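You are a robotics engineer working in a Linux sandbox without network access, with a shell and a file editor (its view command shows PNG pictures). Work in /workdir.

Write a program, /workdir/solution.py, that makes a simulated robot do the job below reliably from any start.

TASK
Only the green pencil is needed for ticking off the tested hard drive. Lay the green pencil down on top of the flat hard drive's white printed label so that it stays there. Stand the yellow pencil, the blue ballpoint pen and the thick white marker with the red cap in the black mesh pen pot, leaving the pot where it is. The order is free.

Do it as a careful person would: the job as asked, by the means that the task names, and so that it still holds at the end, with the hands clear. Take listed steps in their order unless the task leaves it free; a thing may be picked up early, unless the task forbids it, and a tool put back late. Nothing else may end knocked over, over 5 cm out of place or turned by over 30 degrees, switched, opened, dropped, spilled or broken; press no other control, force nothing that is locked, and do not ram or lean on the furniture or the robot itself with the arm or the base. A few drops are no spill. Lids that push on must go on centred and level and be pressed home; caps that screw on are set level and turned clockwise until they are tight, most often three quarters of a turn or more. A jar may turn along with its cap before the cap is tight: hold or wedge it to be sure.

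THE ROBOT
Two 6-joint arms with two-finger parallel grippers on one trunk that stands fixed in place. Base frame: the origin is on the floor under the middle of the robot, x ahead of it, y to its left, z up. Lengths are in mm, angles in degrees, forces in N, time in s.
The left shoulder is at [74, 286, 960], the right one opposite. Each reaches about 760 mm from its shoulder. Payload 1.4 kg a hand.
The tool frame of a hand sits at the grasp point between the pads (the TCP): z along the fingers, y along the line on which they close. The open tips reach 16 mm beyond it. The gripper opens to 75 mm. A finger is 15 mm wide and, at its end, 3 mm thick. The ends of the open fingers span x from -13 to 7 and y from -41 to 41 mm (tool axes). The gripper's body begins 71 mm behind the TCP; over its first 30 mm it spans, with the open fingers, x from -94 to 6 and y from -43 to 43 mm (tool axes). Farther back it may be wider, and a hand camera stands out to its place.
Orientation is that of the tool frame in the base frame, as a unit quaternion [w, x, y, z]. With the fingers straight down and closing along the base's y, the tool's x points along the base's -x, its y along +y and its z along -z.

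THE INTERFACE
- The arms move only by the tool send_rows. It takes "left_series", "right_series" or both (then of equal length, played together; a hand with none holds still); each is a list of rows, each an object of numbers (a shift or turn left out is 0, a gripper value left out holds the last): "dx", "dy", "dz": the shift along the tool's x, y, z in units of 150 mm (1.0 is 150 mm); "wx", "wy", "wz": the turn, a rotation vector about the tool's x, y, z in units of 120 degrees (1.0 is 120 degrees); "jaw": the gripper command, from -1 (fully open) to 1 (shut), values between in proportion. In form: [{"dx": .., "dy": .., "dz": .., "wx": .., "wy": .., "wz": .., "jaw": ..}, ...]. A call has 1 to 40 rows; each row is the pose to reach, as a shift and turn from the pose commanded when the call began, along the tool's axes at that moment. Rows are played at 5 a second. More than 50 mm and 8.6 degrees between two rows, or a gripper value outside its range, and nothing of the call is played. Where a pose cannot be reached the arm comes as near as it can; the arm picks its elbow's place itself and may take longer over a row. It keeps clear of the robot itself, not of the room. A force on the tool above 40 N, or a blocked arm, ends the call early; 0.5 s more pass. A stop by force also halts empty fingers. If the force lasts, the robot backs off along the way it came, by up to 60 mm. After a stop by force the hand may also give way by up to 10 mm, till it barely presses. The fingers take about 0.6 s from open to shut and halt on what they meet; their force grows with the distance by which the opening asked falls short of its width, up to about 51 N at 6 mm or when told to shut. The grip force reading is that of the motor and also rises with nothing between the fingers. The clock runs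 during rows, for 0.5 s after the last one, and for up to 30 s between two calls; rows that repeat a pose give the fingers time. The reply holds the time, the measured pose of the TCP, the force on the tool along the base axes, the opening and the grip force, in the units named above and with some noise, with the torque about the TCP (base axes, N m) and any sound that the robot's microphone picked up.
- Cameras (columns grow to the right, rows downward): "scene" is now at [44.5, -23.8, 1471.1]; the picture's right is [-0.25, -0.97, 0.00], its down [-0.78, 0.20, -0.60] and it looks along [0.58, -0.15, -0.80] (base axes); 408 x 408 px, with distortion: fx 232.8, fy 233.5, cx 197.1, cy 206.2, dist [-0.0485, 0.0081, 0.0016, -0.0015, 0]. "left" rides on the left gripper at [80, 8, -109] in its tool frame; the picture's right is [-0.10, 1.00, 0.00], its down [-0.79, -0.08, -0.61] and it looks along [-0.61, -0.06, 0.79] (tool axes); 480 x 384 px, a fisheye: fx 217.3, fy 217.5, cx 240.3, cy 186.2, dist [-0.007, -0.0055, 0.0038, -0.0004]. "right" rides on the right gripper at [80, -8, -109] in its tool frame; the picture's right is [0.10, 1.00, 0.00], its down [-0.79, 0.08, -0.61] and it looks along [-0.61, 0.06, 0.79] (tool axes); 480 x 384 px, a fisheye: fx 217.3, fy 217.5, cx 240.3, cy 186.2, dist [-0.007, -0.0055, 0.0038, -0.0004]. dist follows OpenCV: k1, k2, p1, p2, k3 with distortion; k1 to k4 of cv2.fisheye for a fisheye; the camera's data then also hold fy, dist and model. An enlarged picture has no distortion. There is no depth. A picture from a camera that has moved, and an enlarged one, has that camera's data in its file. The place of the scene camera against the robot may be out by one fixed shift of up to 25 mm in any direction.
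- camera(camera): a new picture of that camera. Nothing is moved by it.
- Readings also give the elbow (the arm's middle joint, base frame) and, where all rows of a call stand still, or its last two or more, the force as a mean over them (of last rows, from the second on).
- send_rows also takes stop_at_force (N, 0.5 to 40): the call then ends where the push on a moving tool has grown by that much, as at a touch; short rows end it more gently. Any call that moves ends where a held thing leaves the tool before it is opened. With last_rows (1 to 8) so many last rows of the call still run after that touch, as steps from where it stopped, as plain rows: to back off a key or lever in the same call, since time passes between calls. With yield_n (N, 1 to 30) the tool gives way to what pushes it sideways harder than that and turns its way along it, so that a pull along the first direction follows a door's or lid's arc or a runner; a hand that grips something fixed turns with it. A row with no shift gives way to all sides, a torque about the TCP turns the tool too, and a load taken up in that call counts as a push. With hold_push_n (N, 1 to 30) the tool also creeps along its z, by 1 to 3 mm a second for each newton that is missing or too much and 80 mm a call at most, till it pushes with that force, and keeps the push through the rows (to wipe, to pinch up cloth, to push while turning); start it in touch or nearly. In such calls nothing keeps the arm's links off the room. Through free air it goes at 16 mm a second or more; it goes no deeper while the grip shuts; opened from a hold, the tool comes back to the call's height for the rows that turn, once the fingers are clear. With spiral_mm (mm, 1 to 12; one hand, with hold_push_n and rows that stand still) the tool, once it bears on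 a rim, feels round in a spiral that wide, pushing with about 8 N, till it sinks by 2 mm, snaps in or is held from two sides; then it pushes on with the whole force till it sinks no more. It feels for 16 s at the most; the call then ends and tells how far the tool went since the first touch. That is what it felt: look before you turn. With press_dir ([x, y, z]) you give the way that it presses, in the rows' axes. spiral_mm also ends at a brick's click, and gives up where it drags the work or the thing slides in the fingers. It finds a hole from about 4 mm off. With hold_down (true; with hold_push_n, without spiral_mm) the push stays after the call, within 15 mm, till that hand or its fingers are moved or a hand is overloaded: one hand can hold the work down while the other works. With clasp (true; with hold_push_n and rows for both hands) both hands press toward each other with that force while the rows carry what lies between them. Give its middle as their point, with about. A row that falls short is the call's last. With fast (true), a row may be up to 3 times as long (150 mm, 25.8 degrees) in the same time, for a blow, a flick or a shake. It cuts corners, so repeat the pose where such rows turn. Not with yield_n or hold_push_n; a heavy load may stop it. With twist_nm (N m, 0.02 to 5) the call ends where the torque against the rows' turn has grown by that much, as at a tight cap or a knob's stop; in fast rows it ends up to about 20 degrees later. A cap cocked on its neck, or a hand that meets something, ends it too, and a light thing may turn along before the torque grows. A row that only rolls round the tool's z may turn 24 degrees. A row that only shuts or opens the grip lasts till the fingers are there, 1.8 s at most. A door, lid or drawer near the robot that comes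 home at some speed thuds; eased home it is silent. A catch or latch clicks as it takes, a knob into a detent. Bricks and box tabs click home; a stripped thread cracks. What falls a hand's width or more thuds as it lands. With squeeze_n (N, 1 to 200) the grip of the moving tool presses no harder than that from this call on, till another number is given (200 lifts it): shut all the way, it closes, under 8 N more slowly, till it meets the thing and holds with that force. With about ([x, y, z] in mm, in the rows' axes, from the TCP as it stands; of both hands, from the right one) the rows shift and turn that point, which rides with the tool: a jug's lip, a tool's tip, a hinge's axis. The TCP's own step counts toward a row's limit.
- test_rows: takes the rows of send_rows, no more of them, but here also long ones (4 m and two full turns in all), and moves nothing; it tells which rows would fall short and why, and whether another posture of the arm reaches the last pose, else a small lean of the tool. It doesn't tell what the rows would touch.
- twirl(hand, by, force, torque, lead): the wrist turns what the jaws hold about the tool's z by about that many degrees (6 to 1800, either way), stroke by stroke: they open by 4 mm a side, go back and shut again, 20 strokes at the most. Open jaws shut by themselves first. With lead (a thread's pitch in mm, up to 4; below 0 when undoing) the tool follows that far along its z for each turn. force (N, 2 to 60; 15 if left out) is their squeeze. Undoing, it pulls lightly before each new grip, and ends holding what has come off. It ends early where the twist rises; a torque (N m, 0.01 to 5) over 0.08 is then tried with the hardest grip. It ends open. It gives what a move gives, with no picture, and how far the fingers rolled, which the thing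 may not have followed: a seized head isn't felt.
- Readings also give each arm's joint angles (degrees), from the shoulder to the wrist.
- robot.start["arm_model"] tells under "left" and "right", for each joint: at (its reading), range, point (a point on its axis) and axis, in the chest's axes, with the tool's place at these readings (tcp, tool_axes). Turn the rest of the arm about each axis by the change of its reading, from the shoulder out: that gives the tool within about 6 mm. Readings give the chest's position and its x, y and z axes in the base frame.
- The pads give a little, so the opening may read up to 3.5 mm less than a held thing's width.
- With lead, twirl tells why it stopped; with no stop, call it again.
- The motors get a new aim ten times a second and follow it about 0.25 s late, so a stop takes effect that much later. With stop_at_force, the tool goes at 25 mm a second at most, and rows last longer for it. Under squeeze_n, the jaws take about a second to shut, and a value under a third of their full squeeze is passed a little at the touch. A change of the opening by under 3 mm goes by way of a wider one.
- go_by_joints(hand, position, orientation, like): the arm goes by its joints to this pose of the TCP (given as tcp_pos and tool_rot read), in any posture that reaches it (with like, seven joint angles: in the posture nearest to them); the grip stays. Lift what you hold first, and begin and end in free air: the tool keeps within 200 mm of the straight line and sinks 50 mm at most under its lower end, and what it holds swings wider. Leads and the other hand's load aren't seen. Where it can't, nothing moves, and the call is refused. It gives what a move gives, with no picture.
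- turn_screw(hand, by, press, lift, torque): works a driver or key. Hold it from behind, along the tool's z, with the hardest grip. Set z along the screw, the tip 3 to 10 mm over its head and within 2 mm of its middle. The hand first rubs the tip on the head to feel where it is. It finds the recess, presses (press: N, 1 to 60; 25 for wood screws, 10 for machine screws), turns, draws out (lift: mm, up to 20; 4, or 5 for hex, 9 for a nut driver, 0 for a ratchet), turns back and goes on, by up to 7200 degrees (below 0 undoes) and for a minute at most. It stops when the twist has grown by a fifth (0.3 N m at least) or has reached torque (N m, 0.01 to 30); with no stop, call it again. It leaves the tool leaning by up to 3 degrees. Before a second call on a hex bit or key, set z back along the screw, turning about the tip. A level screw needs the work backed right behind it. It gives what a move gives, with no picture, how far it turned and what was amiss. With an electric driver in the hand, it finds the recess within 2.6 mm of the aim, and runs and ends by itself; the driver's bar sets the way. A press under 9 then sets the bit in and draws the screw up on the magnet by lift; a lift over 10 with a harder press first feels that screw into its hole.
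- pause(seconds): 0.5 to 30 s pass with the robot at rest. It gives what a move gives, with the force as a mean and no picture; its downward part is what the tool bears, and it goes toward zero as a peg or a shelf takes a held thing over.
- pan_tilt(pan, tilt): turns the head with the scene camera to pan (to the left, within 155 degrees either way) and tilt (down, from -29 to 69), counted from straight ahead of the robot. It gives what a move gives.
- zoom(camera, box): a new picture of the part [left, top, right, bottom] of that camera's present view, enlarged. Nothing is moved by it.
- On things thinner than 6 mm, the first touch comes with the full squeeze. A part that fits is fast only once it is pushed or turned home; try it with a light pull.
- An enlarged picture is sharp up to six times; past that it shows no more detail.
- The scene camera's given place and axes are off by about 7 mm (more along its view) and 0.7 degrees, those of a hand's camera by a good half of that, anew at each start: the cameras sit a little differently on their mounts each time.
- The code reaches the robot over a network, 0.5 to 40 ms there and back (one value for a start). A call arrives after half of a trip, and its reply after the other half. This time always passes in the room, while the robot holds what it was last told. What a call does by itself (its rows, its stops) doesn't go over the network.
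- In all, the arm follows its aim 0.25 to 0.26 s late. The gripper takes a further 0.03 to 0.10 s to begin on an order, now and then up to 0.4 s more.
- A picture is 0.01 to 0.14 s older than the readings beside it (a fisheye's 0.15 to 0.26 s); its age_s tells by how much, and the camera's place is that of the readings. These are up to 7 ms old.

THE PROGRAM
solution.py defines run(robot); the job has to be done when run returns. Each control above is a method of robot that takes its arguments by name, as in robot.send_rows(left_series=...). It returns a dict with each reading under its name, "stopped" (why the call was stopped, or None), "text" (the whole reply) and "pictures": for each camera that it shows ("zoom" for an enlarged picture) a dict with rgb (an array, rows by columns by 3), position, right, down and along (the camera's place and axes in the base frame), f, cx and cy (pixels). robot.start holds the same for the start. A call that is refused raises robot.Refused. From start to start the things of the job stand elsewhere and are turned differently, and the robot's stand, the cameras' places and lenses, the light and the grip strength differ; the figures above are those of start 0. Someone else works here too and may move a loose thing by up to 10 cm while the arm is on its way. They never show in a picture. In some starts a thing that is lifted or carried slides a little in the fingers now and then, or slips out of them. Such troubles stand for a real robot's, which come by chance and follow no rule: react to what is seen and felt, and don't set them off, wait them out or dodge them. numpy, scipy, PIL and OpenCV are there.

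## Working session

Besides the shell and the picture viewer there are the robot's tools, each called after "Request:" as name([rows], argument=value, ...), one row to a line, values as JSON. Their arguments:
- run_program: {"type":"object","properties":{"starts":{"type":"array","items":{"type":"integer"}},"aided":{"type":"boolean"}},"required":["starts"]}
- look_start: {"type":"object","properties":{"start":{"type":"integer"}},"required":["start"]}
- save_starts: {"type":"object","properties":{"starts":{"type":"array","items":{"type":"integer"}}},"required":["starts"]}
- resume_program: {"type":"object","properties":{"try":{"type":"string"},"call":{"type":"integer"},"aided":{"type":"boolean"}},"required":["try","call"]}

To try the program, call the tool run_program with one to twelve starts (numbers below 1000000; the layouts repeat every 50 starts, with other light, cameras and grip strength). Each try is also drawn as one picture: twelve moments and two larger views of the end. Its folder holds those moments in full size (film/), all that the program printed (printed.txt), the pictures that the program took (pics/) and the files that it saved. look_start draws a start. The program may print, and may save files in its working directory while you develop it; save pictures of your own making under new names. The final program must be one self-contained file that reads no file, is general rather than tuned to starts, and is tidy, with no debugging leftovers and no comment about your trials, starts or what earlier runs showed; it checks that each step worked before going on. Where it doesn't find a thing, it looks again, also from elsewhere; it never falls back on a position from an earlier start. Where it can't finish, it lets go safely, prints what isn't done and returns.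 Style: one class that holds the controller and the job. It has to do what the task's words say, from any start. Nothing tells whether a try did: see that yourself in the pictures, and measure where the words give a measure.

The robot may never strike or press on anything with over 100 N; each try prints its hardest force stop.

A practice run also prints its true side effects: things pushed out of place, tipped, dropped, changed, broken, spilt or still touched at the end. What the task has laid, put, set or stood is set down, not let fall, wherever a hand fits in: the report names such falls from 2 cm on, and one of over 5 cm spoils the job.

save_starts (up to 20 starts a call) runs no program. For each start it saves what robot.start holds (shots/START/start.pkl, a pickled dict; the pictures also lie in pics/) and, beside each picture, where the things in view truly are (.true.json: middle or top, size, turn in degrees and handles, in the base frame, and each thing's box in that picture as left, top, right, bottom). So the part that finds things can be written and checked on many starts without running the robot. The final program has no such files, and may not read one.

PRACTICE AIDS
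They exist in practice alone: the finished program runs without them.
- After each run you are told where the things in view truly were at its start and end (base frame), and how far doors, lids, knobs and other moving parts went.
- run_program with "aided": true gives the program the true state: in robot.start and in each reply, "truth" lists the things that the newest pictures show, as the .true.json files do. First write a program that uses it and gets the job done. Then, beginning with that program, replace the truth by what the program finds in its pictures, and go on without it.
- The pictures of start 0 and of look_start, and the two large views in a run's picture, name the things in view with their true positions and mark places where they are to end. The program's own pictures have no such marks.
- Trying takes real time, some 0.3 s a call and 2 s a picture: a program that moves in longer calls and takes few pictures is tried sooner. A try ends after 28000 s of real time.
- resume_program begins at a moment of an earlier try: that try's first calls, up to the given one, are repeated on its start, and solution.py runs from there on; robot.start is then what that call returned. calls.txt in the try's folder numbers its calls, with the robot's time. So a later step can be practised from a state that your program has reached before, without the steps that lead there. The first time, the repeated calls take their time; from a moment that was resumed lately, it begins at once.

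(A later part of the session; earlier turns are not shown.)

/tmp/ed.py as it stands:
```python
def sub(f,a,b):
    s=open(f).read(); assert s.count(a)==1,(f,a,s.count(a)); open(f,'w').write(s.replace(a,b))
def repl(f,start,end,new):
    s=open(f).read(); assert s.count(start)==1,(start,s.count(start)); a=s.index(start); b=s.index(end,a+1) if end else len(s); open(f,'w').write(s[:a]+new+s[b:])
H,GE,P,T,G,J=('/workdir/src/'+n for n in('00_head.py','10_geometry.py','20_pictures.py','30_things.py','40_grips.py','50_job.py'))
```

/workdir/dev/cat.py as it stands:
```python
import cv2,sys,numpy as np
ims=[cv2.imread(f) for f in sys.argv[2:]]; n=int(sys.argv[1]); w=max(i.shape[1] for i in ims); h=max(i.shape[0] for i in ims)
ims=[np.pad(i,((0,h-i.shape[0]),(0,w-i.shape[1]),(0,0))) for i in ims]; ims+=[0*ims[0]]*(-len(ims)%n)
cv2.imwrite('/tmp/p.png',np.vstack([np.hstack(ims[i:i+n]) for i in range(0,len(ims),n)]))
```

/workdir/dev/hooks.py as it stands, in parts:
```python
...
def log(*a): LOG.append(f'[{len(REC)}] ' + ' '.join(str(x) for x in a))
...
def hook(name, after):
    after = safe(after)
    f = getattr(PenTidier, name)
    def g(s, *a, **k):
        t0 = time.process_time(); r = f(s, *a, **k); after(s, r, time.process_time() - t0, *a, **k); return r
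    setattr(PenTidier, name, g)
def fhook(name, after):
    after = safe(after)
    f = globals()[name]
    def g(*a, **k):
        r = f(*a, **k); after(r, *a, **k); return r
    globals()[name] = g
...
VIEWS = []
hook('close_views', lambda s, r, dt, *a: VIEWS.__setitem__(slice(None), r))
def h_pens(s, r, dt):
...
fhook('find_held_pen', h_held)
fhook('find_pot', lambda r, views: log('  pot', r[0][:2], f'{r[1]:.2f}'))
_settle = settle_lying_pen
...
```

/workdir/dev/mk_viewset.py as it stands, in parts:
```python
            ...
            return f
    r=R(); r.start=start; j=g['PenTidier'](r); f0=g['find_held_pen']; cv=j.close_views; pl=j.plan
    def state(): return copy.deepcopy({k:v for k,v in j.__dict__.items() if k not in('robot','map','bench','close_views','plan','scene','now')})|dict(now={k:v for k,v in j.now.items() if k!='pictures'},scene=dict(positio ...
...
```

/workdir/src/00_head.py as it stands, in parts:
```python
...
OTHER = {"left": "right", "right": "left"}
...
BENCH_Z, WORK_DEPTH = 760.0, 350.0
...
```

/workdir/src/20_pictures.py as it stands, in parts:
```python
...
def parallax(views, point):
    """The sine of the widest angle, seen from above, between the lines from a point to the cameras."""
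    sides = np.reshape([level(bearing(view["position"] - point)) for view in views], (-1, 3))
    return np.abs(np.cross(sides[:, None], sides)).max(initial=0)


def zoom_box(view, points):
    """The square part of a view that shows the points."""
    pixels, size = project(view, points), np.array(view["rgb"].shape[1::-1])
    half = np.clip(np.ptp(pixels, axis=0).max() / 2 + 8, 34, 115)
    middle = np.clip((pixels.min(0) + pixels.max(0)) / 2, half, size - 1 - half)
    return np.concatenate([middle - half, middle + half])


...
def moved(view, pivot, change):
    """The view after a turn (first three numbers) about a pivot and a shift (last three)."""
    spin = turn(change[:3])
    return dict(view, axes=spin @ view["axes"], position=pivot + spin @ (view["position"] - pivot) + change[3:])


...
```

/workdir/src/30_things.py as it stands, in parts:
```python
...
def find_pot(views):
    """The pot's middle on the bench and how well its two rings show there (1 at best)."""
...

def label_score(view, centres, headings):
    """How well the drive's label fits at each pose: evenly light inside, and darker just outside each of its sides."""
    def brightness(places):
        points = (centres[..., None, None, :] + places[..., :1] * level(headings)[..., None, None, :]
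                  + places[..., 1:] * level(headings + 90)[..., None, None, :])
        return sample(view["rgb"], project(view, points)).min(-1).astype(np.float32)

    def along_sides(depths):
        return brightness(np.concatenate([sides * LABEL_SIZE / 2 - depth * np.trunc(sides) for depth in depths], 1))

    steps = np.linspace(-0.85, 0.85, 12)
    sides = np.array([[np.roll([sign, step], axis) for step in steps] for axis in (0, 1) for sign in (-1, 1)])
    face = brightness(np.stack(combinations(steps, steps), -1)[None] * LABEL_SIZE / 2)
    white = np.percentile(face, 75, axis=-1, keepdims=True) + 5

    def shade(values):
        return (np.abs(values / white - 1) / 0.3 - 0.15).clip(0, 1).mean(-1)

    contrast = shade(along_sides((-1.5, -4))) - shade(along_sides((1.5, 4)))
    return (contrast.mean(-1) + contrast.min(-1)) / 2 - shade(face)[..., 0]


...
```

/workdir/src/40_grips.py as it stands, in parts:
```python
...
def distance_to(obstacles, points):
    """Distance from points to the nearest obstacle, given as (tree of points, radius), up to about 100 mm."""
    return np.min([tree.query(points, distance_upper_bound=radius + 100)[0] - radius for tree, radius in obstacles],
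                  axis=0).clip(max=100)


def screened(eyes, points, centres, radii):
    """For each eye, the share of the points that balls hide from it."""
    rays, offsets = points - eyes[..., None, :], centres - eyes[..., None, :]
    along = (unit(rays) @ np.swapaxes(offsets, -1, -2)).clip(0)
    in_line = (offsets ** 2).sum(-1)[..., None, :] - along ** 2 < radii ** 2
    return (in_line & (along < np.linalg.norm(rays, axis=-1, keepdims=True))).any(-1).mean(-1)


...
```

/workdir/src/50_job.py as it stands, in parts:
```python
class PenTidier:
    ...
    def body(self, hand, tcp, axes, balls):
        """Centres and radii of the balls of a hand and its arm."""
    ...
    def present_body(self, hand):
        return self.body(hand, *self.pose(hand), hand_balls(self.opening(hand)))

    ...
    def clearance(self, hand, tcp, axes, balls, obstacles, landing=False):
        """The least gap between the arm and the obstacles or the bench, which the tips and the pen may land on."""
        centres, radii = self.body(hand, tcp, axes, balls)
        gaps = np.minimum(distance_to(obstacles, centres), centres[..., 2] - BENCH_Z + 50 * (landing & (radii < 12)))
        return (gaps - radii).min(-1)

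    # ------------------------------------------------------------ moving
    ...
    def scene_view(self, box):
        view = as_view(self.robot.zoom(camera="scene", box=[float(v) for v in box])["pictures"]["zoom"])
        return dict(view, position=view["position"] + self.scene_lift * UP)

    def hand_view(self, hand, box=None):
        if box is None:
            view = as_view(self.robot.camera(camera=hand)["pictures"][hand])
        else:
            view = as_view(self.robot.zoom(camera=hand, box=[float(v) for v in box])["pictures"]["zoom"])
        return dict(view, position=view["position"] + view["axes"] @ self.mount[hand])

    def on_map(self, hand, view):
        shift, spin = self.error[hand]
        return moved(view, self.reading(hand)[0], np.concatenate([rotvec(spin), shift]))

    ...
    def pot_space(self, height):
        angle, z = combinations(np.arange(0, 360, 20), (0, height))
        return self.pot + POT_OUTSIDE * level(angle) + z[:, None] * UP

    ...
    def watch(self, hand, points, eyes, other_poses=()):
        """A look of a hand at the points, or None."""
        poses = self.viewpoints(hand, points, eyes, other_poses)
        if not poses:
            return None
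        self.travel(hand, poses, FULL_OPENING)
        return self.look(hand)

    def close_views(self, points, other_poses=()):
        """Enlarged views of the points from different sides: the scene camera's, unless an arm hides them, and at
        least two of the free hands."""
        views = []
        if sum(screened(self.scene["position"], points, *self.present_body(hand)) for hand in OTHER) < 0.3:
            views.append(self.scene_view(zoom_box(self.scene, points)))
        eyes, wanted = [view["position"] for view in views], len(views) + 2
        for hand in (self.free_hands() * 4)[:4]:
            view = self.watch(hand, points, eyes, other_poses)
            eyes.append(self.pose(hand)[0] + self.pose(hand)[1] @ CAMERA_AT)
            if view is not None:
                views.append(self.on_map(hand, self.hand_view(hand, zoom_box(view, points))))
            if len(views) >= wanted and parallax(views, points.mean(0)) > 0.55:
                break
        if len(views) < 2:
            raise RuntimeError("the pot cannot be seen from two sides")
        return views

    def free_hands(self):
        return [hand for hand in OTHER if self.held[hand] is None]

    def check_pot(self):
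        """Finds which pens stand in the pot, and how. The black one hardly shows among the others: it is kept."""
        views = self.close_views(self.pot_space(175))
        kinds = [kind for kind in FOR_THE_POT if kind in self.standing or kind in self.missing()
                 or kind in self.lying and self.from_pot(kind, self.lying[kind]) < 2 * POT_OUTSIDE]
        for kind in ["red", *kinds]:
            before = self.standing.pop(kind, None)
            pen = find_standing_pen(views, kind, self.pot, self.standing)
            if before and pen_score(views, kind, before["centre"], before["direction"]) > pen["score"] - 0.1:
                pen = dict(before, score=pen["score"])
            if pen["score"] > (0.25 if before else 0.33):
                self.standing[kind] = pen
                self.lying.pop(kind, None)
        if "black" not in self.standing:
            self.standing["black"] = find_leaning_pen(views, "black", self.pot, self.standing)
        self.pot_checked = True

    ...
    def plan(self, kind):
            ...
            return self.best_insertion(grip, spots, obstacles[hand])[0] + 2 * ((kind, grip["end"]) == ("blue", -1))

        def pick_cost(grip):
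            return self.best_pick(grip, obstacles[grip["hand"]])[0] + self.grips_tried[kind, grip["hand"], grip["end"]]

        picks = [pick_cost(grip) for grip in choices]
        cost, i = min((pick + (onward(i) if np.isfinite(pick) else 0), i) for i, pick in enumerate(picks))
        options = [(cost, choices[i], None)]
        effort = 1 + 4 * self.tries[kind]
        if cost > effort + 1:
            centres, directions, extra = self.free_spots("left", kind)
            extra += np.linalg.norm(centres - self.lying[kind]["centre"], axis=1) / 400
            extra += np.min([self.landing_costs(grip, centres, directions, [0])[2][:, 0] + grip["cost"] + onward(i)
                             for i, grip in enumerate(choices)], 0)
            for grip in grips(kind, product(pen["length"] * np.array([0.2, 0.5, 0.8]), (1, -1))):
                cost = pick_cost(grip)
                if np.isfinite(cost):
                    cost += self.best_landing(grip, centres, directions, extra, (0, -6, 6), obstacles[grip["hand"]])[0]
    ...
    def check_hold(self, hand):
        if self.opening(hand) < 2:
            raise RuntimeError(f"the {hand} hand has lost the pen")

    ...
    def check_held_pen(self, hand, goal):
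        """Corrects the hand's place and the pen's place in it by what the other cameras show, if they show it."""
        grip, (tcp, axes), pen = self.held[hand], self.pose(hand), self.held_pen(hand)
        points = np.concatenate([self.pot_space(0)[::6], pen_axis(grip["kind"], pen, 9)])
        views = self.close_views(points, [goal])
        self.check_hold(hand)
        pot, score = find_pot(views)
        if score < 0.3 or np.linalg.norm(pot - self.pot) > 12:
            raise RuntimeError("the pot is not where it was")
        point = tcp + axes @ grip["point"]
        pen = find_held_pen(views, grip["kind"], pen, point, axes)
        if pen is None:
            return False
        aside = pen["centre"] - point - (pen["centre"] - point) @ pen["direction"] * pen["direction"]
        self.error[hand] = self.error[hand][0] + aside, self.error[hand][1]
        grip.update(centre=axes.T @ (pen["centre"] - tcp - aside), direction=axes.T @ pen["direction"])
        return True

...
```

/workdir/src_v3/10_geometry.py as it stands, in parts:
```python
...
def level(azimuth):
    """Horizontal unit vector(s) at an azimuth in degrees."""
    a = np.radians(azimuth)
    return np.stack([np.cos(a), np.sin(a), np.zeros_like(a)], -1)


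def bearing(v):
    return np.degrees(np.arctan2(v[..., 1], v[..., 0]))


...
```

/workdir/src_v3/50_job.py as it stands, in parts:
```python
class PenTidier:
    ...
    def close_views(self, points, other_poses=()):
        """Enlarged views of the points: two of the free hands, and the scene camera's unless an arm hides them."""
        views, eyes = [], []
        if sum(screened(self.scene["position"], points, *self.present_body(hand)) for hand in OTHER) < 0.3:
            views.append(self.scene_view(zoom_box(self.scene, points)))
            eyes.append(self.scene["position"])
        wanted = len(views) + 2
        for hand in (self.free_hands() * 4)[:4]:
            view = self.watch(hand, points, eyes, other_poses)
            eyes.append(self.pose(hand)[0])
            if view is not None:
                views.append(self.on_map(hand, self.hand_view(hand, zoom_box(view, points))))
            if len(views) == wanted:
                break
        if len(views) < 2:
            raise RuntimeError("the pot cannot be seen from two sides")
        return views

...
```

```bash
cd /workdir; cat > /tmp/e5.py <<'E'
exec(open('/tmp/ed.py').read())
sub(J,'''        """The least gap between the arm and the obstacles or the bench, which the tips and the pen may land on."""
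        centres, radii = self.body(hand, tcp, axes, balls)
        gaps = np.minimum(distance_to(obstacles, centres), centres[..., 2] - BENCH_Z + 50 * (landing & (radii < 12)))
        return (gaps - radii).min(-1)
''','''        """The least gap between the arm and the obstacles or the bench. In a landing, the fingers may meet the bench,
        and the thicker parts need more room, as the hand sways."""
        centres, radii = self.body(hand, tcp, axes, balls)
        to_things = distance_to(obstacles, centres) - 8 * (landing & (radii > 6))
        to_bench = centres[..., 2] - BENCH_Z + 50 * (landing & (radii < 12))
        return (np.minimum(to_things, to_bench) - radii).min(-1)
''')
sub(J,'effort = 1 + 4 * self.tries[kind]\n        if cost > effort + 1:','effort = 4 * self.tries[kind] - 1.5\n        if cost > effort + 0.5:')
repl(J,'    def close_views(','    def free_hands(','''    def pot_views(self, points, other_poses=()):
        """Enlarged views of points at the pot from different sides: the scene camera's, unless an arm hides them, and
        at least two of the free hands. Views that do not show the pot in its place are left out."""
        views, eyes = [], []
        if sum(screened(self.scene["position"], points, *self.present_body(hand)) for hand in OTHER) < 0.3:
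            views += aimed_at_pot(self.scene_view(zoom_box(self.scene, points)), self.pot)
        wanted = len(views) + 2
        for hand in (self.free_hands() * 5)[:5]:
            view = self.watch(hand, points, [view["position"] for view in views], other_poses)
            if view is not None:
                views += aimed_at_pot(self.on_map(hand, self.hand_view(hand, zoom_box(view, points))), self.pot)
            if len(views) >= wanted and parallax(views, self.pot) > 0.55:
                break
        if len(views) < 2:
            raise RuntimeError("the pot does not show where it was")
        return views

''')
sub(J,'        views, eyes = [], []\n','        views = []\n')
sub(J,'self.close_views(self.pot_space(175))','self.pot_views(self.pot_space(175))')
sub(J,'''        views = self.close_views(points, [goal])
        self.check_hold(hand)
        pot, score = find_pot(views)
        if score < 0.3 or np.linalg.norm(pot - self.pot) > 12:
            raise RuntimeError("the pot is not where it was")
''','''        views = self.pot_views(points, [goal])
        self.check_hold(hand)
''')
sub(J,'''        aside = pen["centre"] - point - (pen["centre"] - point) @ pen["direction"] * pen["direction"]
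        self.error[hand] = self.error[hand][0] + aside, self.error[hand][1]
        grip.update(centre=axes.T @ (pen["centre"] - tcp - aside), direction=axes.T @ pen["direction"])
''','''        off = pen["centre"] + (grip["point"] - grip["centre"]) @ grip["direction"] * pen["direction"] - point
        slid = np.clip(off @ pen["direction"] / 3, -5, 5) * pen["direction"]
        self.error[hand] = self.error[hand][0] + off - slid, self.error[hand][1]
        grip.update(centre=axes.T @ (pen["centre"] - tcp - off + slid), direction=axes.T @ pen["direction"])
''')
sub(T,'''def label_score(''','''def aimed_at_pot(view, pot):
    """A list of the view, turned so that it shows the pot right in its place; empty if it shows it elsewhere."""
    seen, score = find_pot([view])
    heading = bearing(pot - view["position"])
    beyond, aside = level(heading + np.array([0, 90])) @ (seen - pot)
    if score < 0.33 or abs(aside) > 4 or not -5 < beyond < 8.5:
        return []
    return [moved(view, view["position"], np.array([0, 0, heading - bearing(seen - view["position"]), 0, 0, 0]))]


def label_score(''')
sub('/workdir/dev/hooks.py',"hook('close_views'","hook('pot_views'")
sub('/workdir/dev/hooks.py',"fhook('find_pot', lambda r, views: log('  pot', r[0][:2], f'{r[1]:.2f}'))","fhook('aimed_at_pot', lambda r, view, pot: r or log('VIEW REJECTED', view['position'], find_pot([view])[0] - pot))")
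E
python /tmp/e5.py; sed -i 's/j.close_views/j.pot_views/g; s/.close_views.,/"pot_views",/' dev/mk_viewset.py; python dev/cat.py 1 runs/014_start9/dbg_051_held.jpg; grep -B3 -A3 "held blue" runs/014_start9/log.txt | cut -c1-200
```

```text
[47]   look left [-5.8 21.   0.4 -0.3 -0.9 -0.2] d [ 6.6 16.7 -2.4 -0.4  1.7 -1.6]
[50]   look left [  7.1 -14.4   5.8   2.4   0.8   2.3] d [ 12.9 -35.4   5.4   2.7   1.7   2.5]
[51]   pot [582.8  -1.1] 0.37
[51] held blue 0.44 [0.63, 0.49, -0.06] shift [-0.2 -0.9  6.8] 0.6deg err [10 -2 -6]
[51]   insertion cost 2.2 gap 6 az 56 tilt 91 rise 160
[70] touch [-1.2 -0.7 -7.2] [ 0.2  0.1 -0. ] F [-2.1, -0.9, 1.3] lag 2.5
[70]   release blue 5@-116>25@-104 12deg err [ 8 -1 -7]
```

View /tmp/p.png

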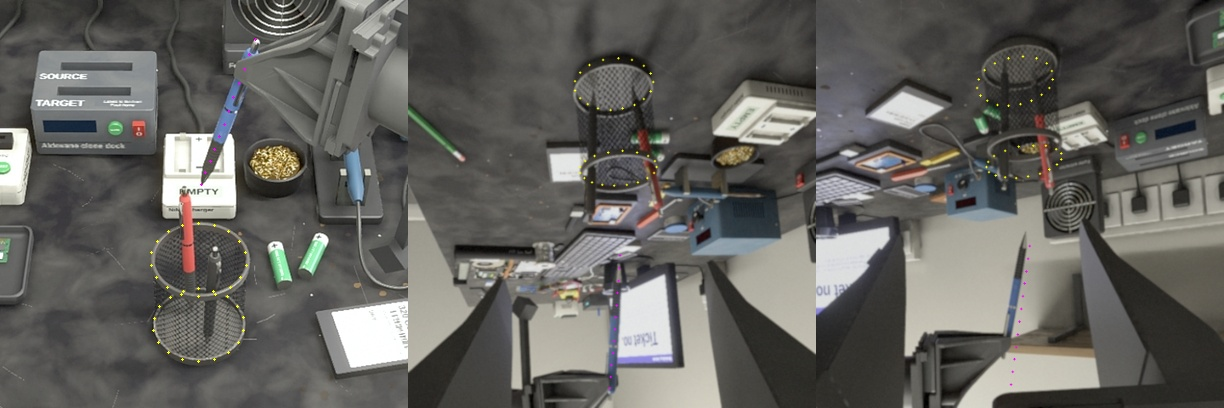

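```bash
cd /workdir && ls && wc -l src/*.py && cat src/00_head.py src/10_geometry.py
```

```text
__pycache__
dev
pics
runs
shots
solution.py
src
src_v1
src_v2
src_v3
start0
view
   67 src/00_head.py
   87 src/10_geometry.py
  198 src/20_pictures.py
  358 src/30_things.py
   92 src/40_grips.py
  691 src/50_job.py
 1493 total
"""Stands three pens in the mesh pot and lays the green pencil on the hard drive's label."""

from collections import Counter
from contextlib import suppress
from functools import cache
from itertools import product

import cv2
import numpy as np
from scipy import ndimage
from scipy.optimize import least_squares
from scipy.spatial import cKDTree
from scipy.spatial.transform import Rotation

UP = np.array([0.0, 0.0, 1.0])

# The arms. Joints: base turn, shoulder, elbow, wrist pitch, wrist yaw, roll.
ARM_BASE = {"left": np.array([60.0, 300.0, 960.0]), "right": np.array([60.0, -300.0, 960.0])}
SHOULDER, UPPER_ARM, FOREARM, WRIST_LINK = 20.0, 264.0, 252.2, 74.0
FOREARM_BEND = np.radians(13.76)
WRIST_TO_TCP = np.array([44.0, 0.0, 166.3])
JOINT_RANGE = np.array([[-140, 140], [-88, 118], [30, 175], [-88, 88], [-88, 88], [-118, 118]], float)
ARM_BALLS = np.array([45, 35, 42, 35, 35, 35, 45.0])
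NEAREST_X = 260.0
OTHER = {"left": "right", "right": "left"}

# The bench, as deep as the arms can work on it, and the map: a top view of it at 1 mm a pixel.
BENCH_Z, WORK_DEPTH = 760.0, 350.0
MAP_CORNER, MAP_SIZE = np.array([280.0, -600.0]), (650, 1220)
FIELD_OF_VIEW = 60.0
GRAZING = 2.6

# The hand, in tool axes. A finger's outline is given as (z, least x, greatest x, thickness).
TIP_CORNER = np.array([5.5, 1.8, 16.0])
FINGER = np.array([[16, -10, 6, 3], [0, -16, 7, 7], [-20, -30, 7, 13], [-40, -52, 7, 20], [-62, -92, 7, 28]], float)
CAMERA_AT = np.array([80.0, 0.0, -109.0])
FULL_OPENING, SQUEEZE = 75.0, 25.0
LAYING_ROLLS = (0, -5, 5, -10, 10, -15, 15)

# The pens: length, radius, where they are gripped to be stood up, and their coloured parts as
# (from, to, radius, colour, weight), the main part first. Places count from the rear end.
PENCIL_PAINT = (23, 158)
PENCIL_ENDS = [(0, 10.5, 3.8, "light", 0.15), (0, 10.5, 3.8, "red", 0.1), (158, 167, 2.5, "light", 0.05)]
PENS = {
    "marker": dict(name="white marker", length=135, radius=9.0, grips=(17, 118), parts=[
        (88, 135, 9.5, "red", 0.45), (8, 86, 9.0, "white", 0.4), (0, 8, 9.0, "red", 0.15)]),
    "blue": dict(name="blue ballpoint pen", length=142, radius=5.0, grips=(14, 115), parts=[
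        (9, 92, 5.0, "blue", 0.75), (94, 130, 4.8, "outline", 0.2), (1, 8, 2.2, "light", 0.05)]),
    "yellow": dict(name="yellow pencil", length=172, radius=3.8, grips=(15, 147), parts=[
        (*PENCIL_PAINT, 3.8, "yellow", 0.7), *PENCIL_ENDS]),
    "green": dict(name="green pencil", length=172, radius=3.8, parts=[
        (*PENCIL_PAINT, 3.8, "green", 0.7), *PENCIL_ENDS]),
    "red": dict(name="red ballpoint pen", length=142, radius=5.0, parts=[(9, 92, 5.0, "red", 1.0)]),
    "black": dict(name="black ballpoint pen", length=142, radius=5.0, parts=[
        (10, 124, 5.0, "outline", 0.45), (10, 124, 5.0, "dark", 0.45), (1, 8, 2.2, "light", 0.1)]),
}

# The pot and the drive.
POT_FLOOR, POT_RIM, POT_INSIDE, POT_OUTSIDE = BENCH_Z + 4, BENCH_Z + 98, 37.0, 41.0
POT_RINGS = ((39.5, BENCH_Z + 95), (40.5, BENCH_Z + 6))
SLOT_LEVELS = np.linspace(0.08, 1.45, 9)[:, None]
DRIVE_TOP, DRIVE_SIZE, LABEL_SIZE = BENCH_Z + 9.5, np.array([112.0, 72.0]), np.array([79.5, 62.5])

# The job: these go into the pot, the one that is gripped highest last. The pens that are in it get a wider berth.
FOR_THE_POT = ("blue", "marker", "yellow")
JOB = (*FOR_THE_POT, "green")
BERTH = {"red": 4.0, "black": 5.0}

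# ---------------------------------------------------------------- geometry


def unit(v):
    v = np.asarray(v, float)
    return v / np.maximum(np.linalg.norm(v, axis=-1, keepdims=True), 1e-9)


def level(azimuth):
    """Horizontal unit vector(s) at an azimuth in degrees."""
    a = np.radians(azimuth)
    return np.stack([np.cos(a), np.sin(a), np.zeros_like(a)], -1)


def bearing(v):
    return np.degrees(np.arctan2(v[..., 1], v[..., 0]))


def turn(rotvec):
    """Rotation matrix (or matrices) of a rotation vector in degrees."""
    return Rotation.from_rotvec(np.asarray(rotvec, float), degrees=True).as_matrix()


def rotvec(matrix):
    return Rotation.from_matrix(matrix).as_rotvec(degrees=True)


def apply(matrix, v):
    return np.einsum("...ij,...j->...i", matrix, v)


def tool_axes(azimuth, tilt):
    """Tool whose fingers lean from straight down toward an azimuth, with the camera on the other side."""
    t = np.radians(tilt)[..., None]
    z = np.sin(t) * level(azimuth) - np.cos(t) * UP
    x = -np.cos(t) * level(azimuth) - np.sin(t) * UP
    return np.stack([x, np.cross(z, x), z], -1)


def combinations(*values):
    """All combinations of the given values, as one flat array for each."""
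    return [g.ravel() for g in np.meshgrid(*[np.asarray(v, float) for v in values], indexing="ij")]


def forward(hand, q):
    """TCP, tool axes and (elbow, wrist pitch joint, wrist centre, wrist yaw axis) for joint angles q."""
    a = np.radians(q)[..., None]
    out = level(q[..., 0])

    def pitched(angle):
        return np.cos(angle) * out - np.sin(angle) * UP

    fore = a[..., 1, :] + a[..., 2, :] - np.pi / 2
    pitch = fore + a[..., 3, :]
    elbow = ARM_BASE[hand] + SHOULDER * out + UPPER_ARM * pitched(a[..., 1, :] - np.pi / 2)
    knuckle = elbow + FOREARM * pitched(fore - FOREARM_BEND)
    wrist = knuckle + WRIST_LINK * pitched(pitch)
    z = np.cos(a[..., 4, :]) * pitched(pitch) + np.sin(a[..., 4, :]) * np.cross(UP, out)
    yaw_axis = pitched(pitch + np.pi / 2)
    x = np.cos(a[..., 5, :]) * yaw_axis + np.sin(a[..., 5, :]) * np.cross(z, yaw_axis)
    axes = np.stack([x, np.cross(z, x), z], -1)
    return wrist + apply(axes, WRIST_TO_TCP), axes, (elbow, knuckle, wrist, yaw_axis)


def inverse(hand, tcp, axes):
    """Joint angles for a pose, and the degrees left to the nearest joint limit (below 0: out of reach)."""
    x, z = axes[..., 0], axes[..., 2]
    wrist = tcp - apply(axes, WRIST_TO_TCP) - ARM_BASE[hand]
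    out = level(bearing(wrist))
    pitch = np.arctan2(-z[..., 2], (z * out).sum(-1))
    pitch = pitch + 2 * np.pi * (pitch < -np.pi / 2)
    ahead = (wrist * out).sum(-1) - SHOULDER - WRIST_LINK * np.cos(pitch)
    above = wrist[..., 2] + WRIST_LINK * np.sin(pitch)
    span = np.hypot(ahead, above)

    def corner(a, b, opposite):
        return np.arccos(np.clip((a * a + b * b - opposite * opposite) / (2 * a * b), -1, 1))

    shoulder = np.arctan2(ahead, above) - corner(UPPER_ARM, span, FOREARM)
    elbow = np.pi - corner(UPPER_ARM, FOREARM, span) + FOREARM_BEND
    yaw_axis = -np.sin(pitch)[..., None] * out - np.cos(pitch)[..., None] * UP
    yaw = np.arcsin(np.clip((z * np.cross(UP, out)).sum(-1), -1, 1))
    roll = np.arctan2((x * np.cross(z, yaw_axis)).sum(-1), (x * yaw_axis).sum(-1))
    q = np.degrees(np.stack([np.radians(bearing(wrist)), shoulder, elbow,
                             pitch - shoulder - elbow + np.pi / 2, yaw, roll], -1))
    return q, np.minimum(q - JOINT_RANGE[:, 0], JOINT_RANGE[:, 1] - q).min(-1)
```

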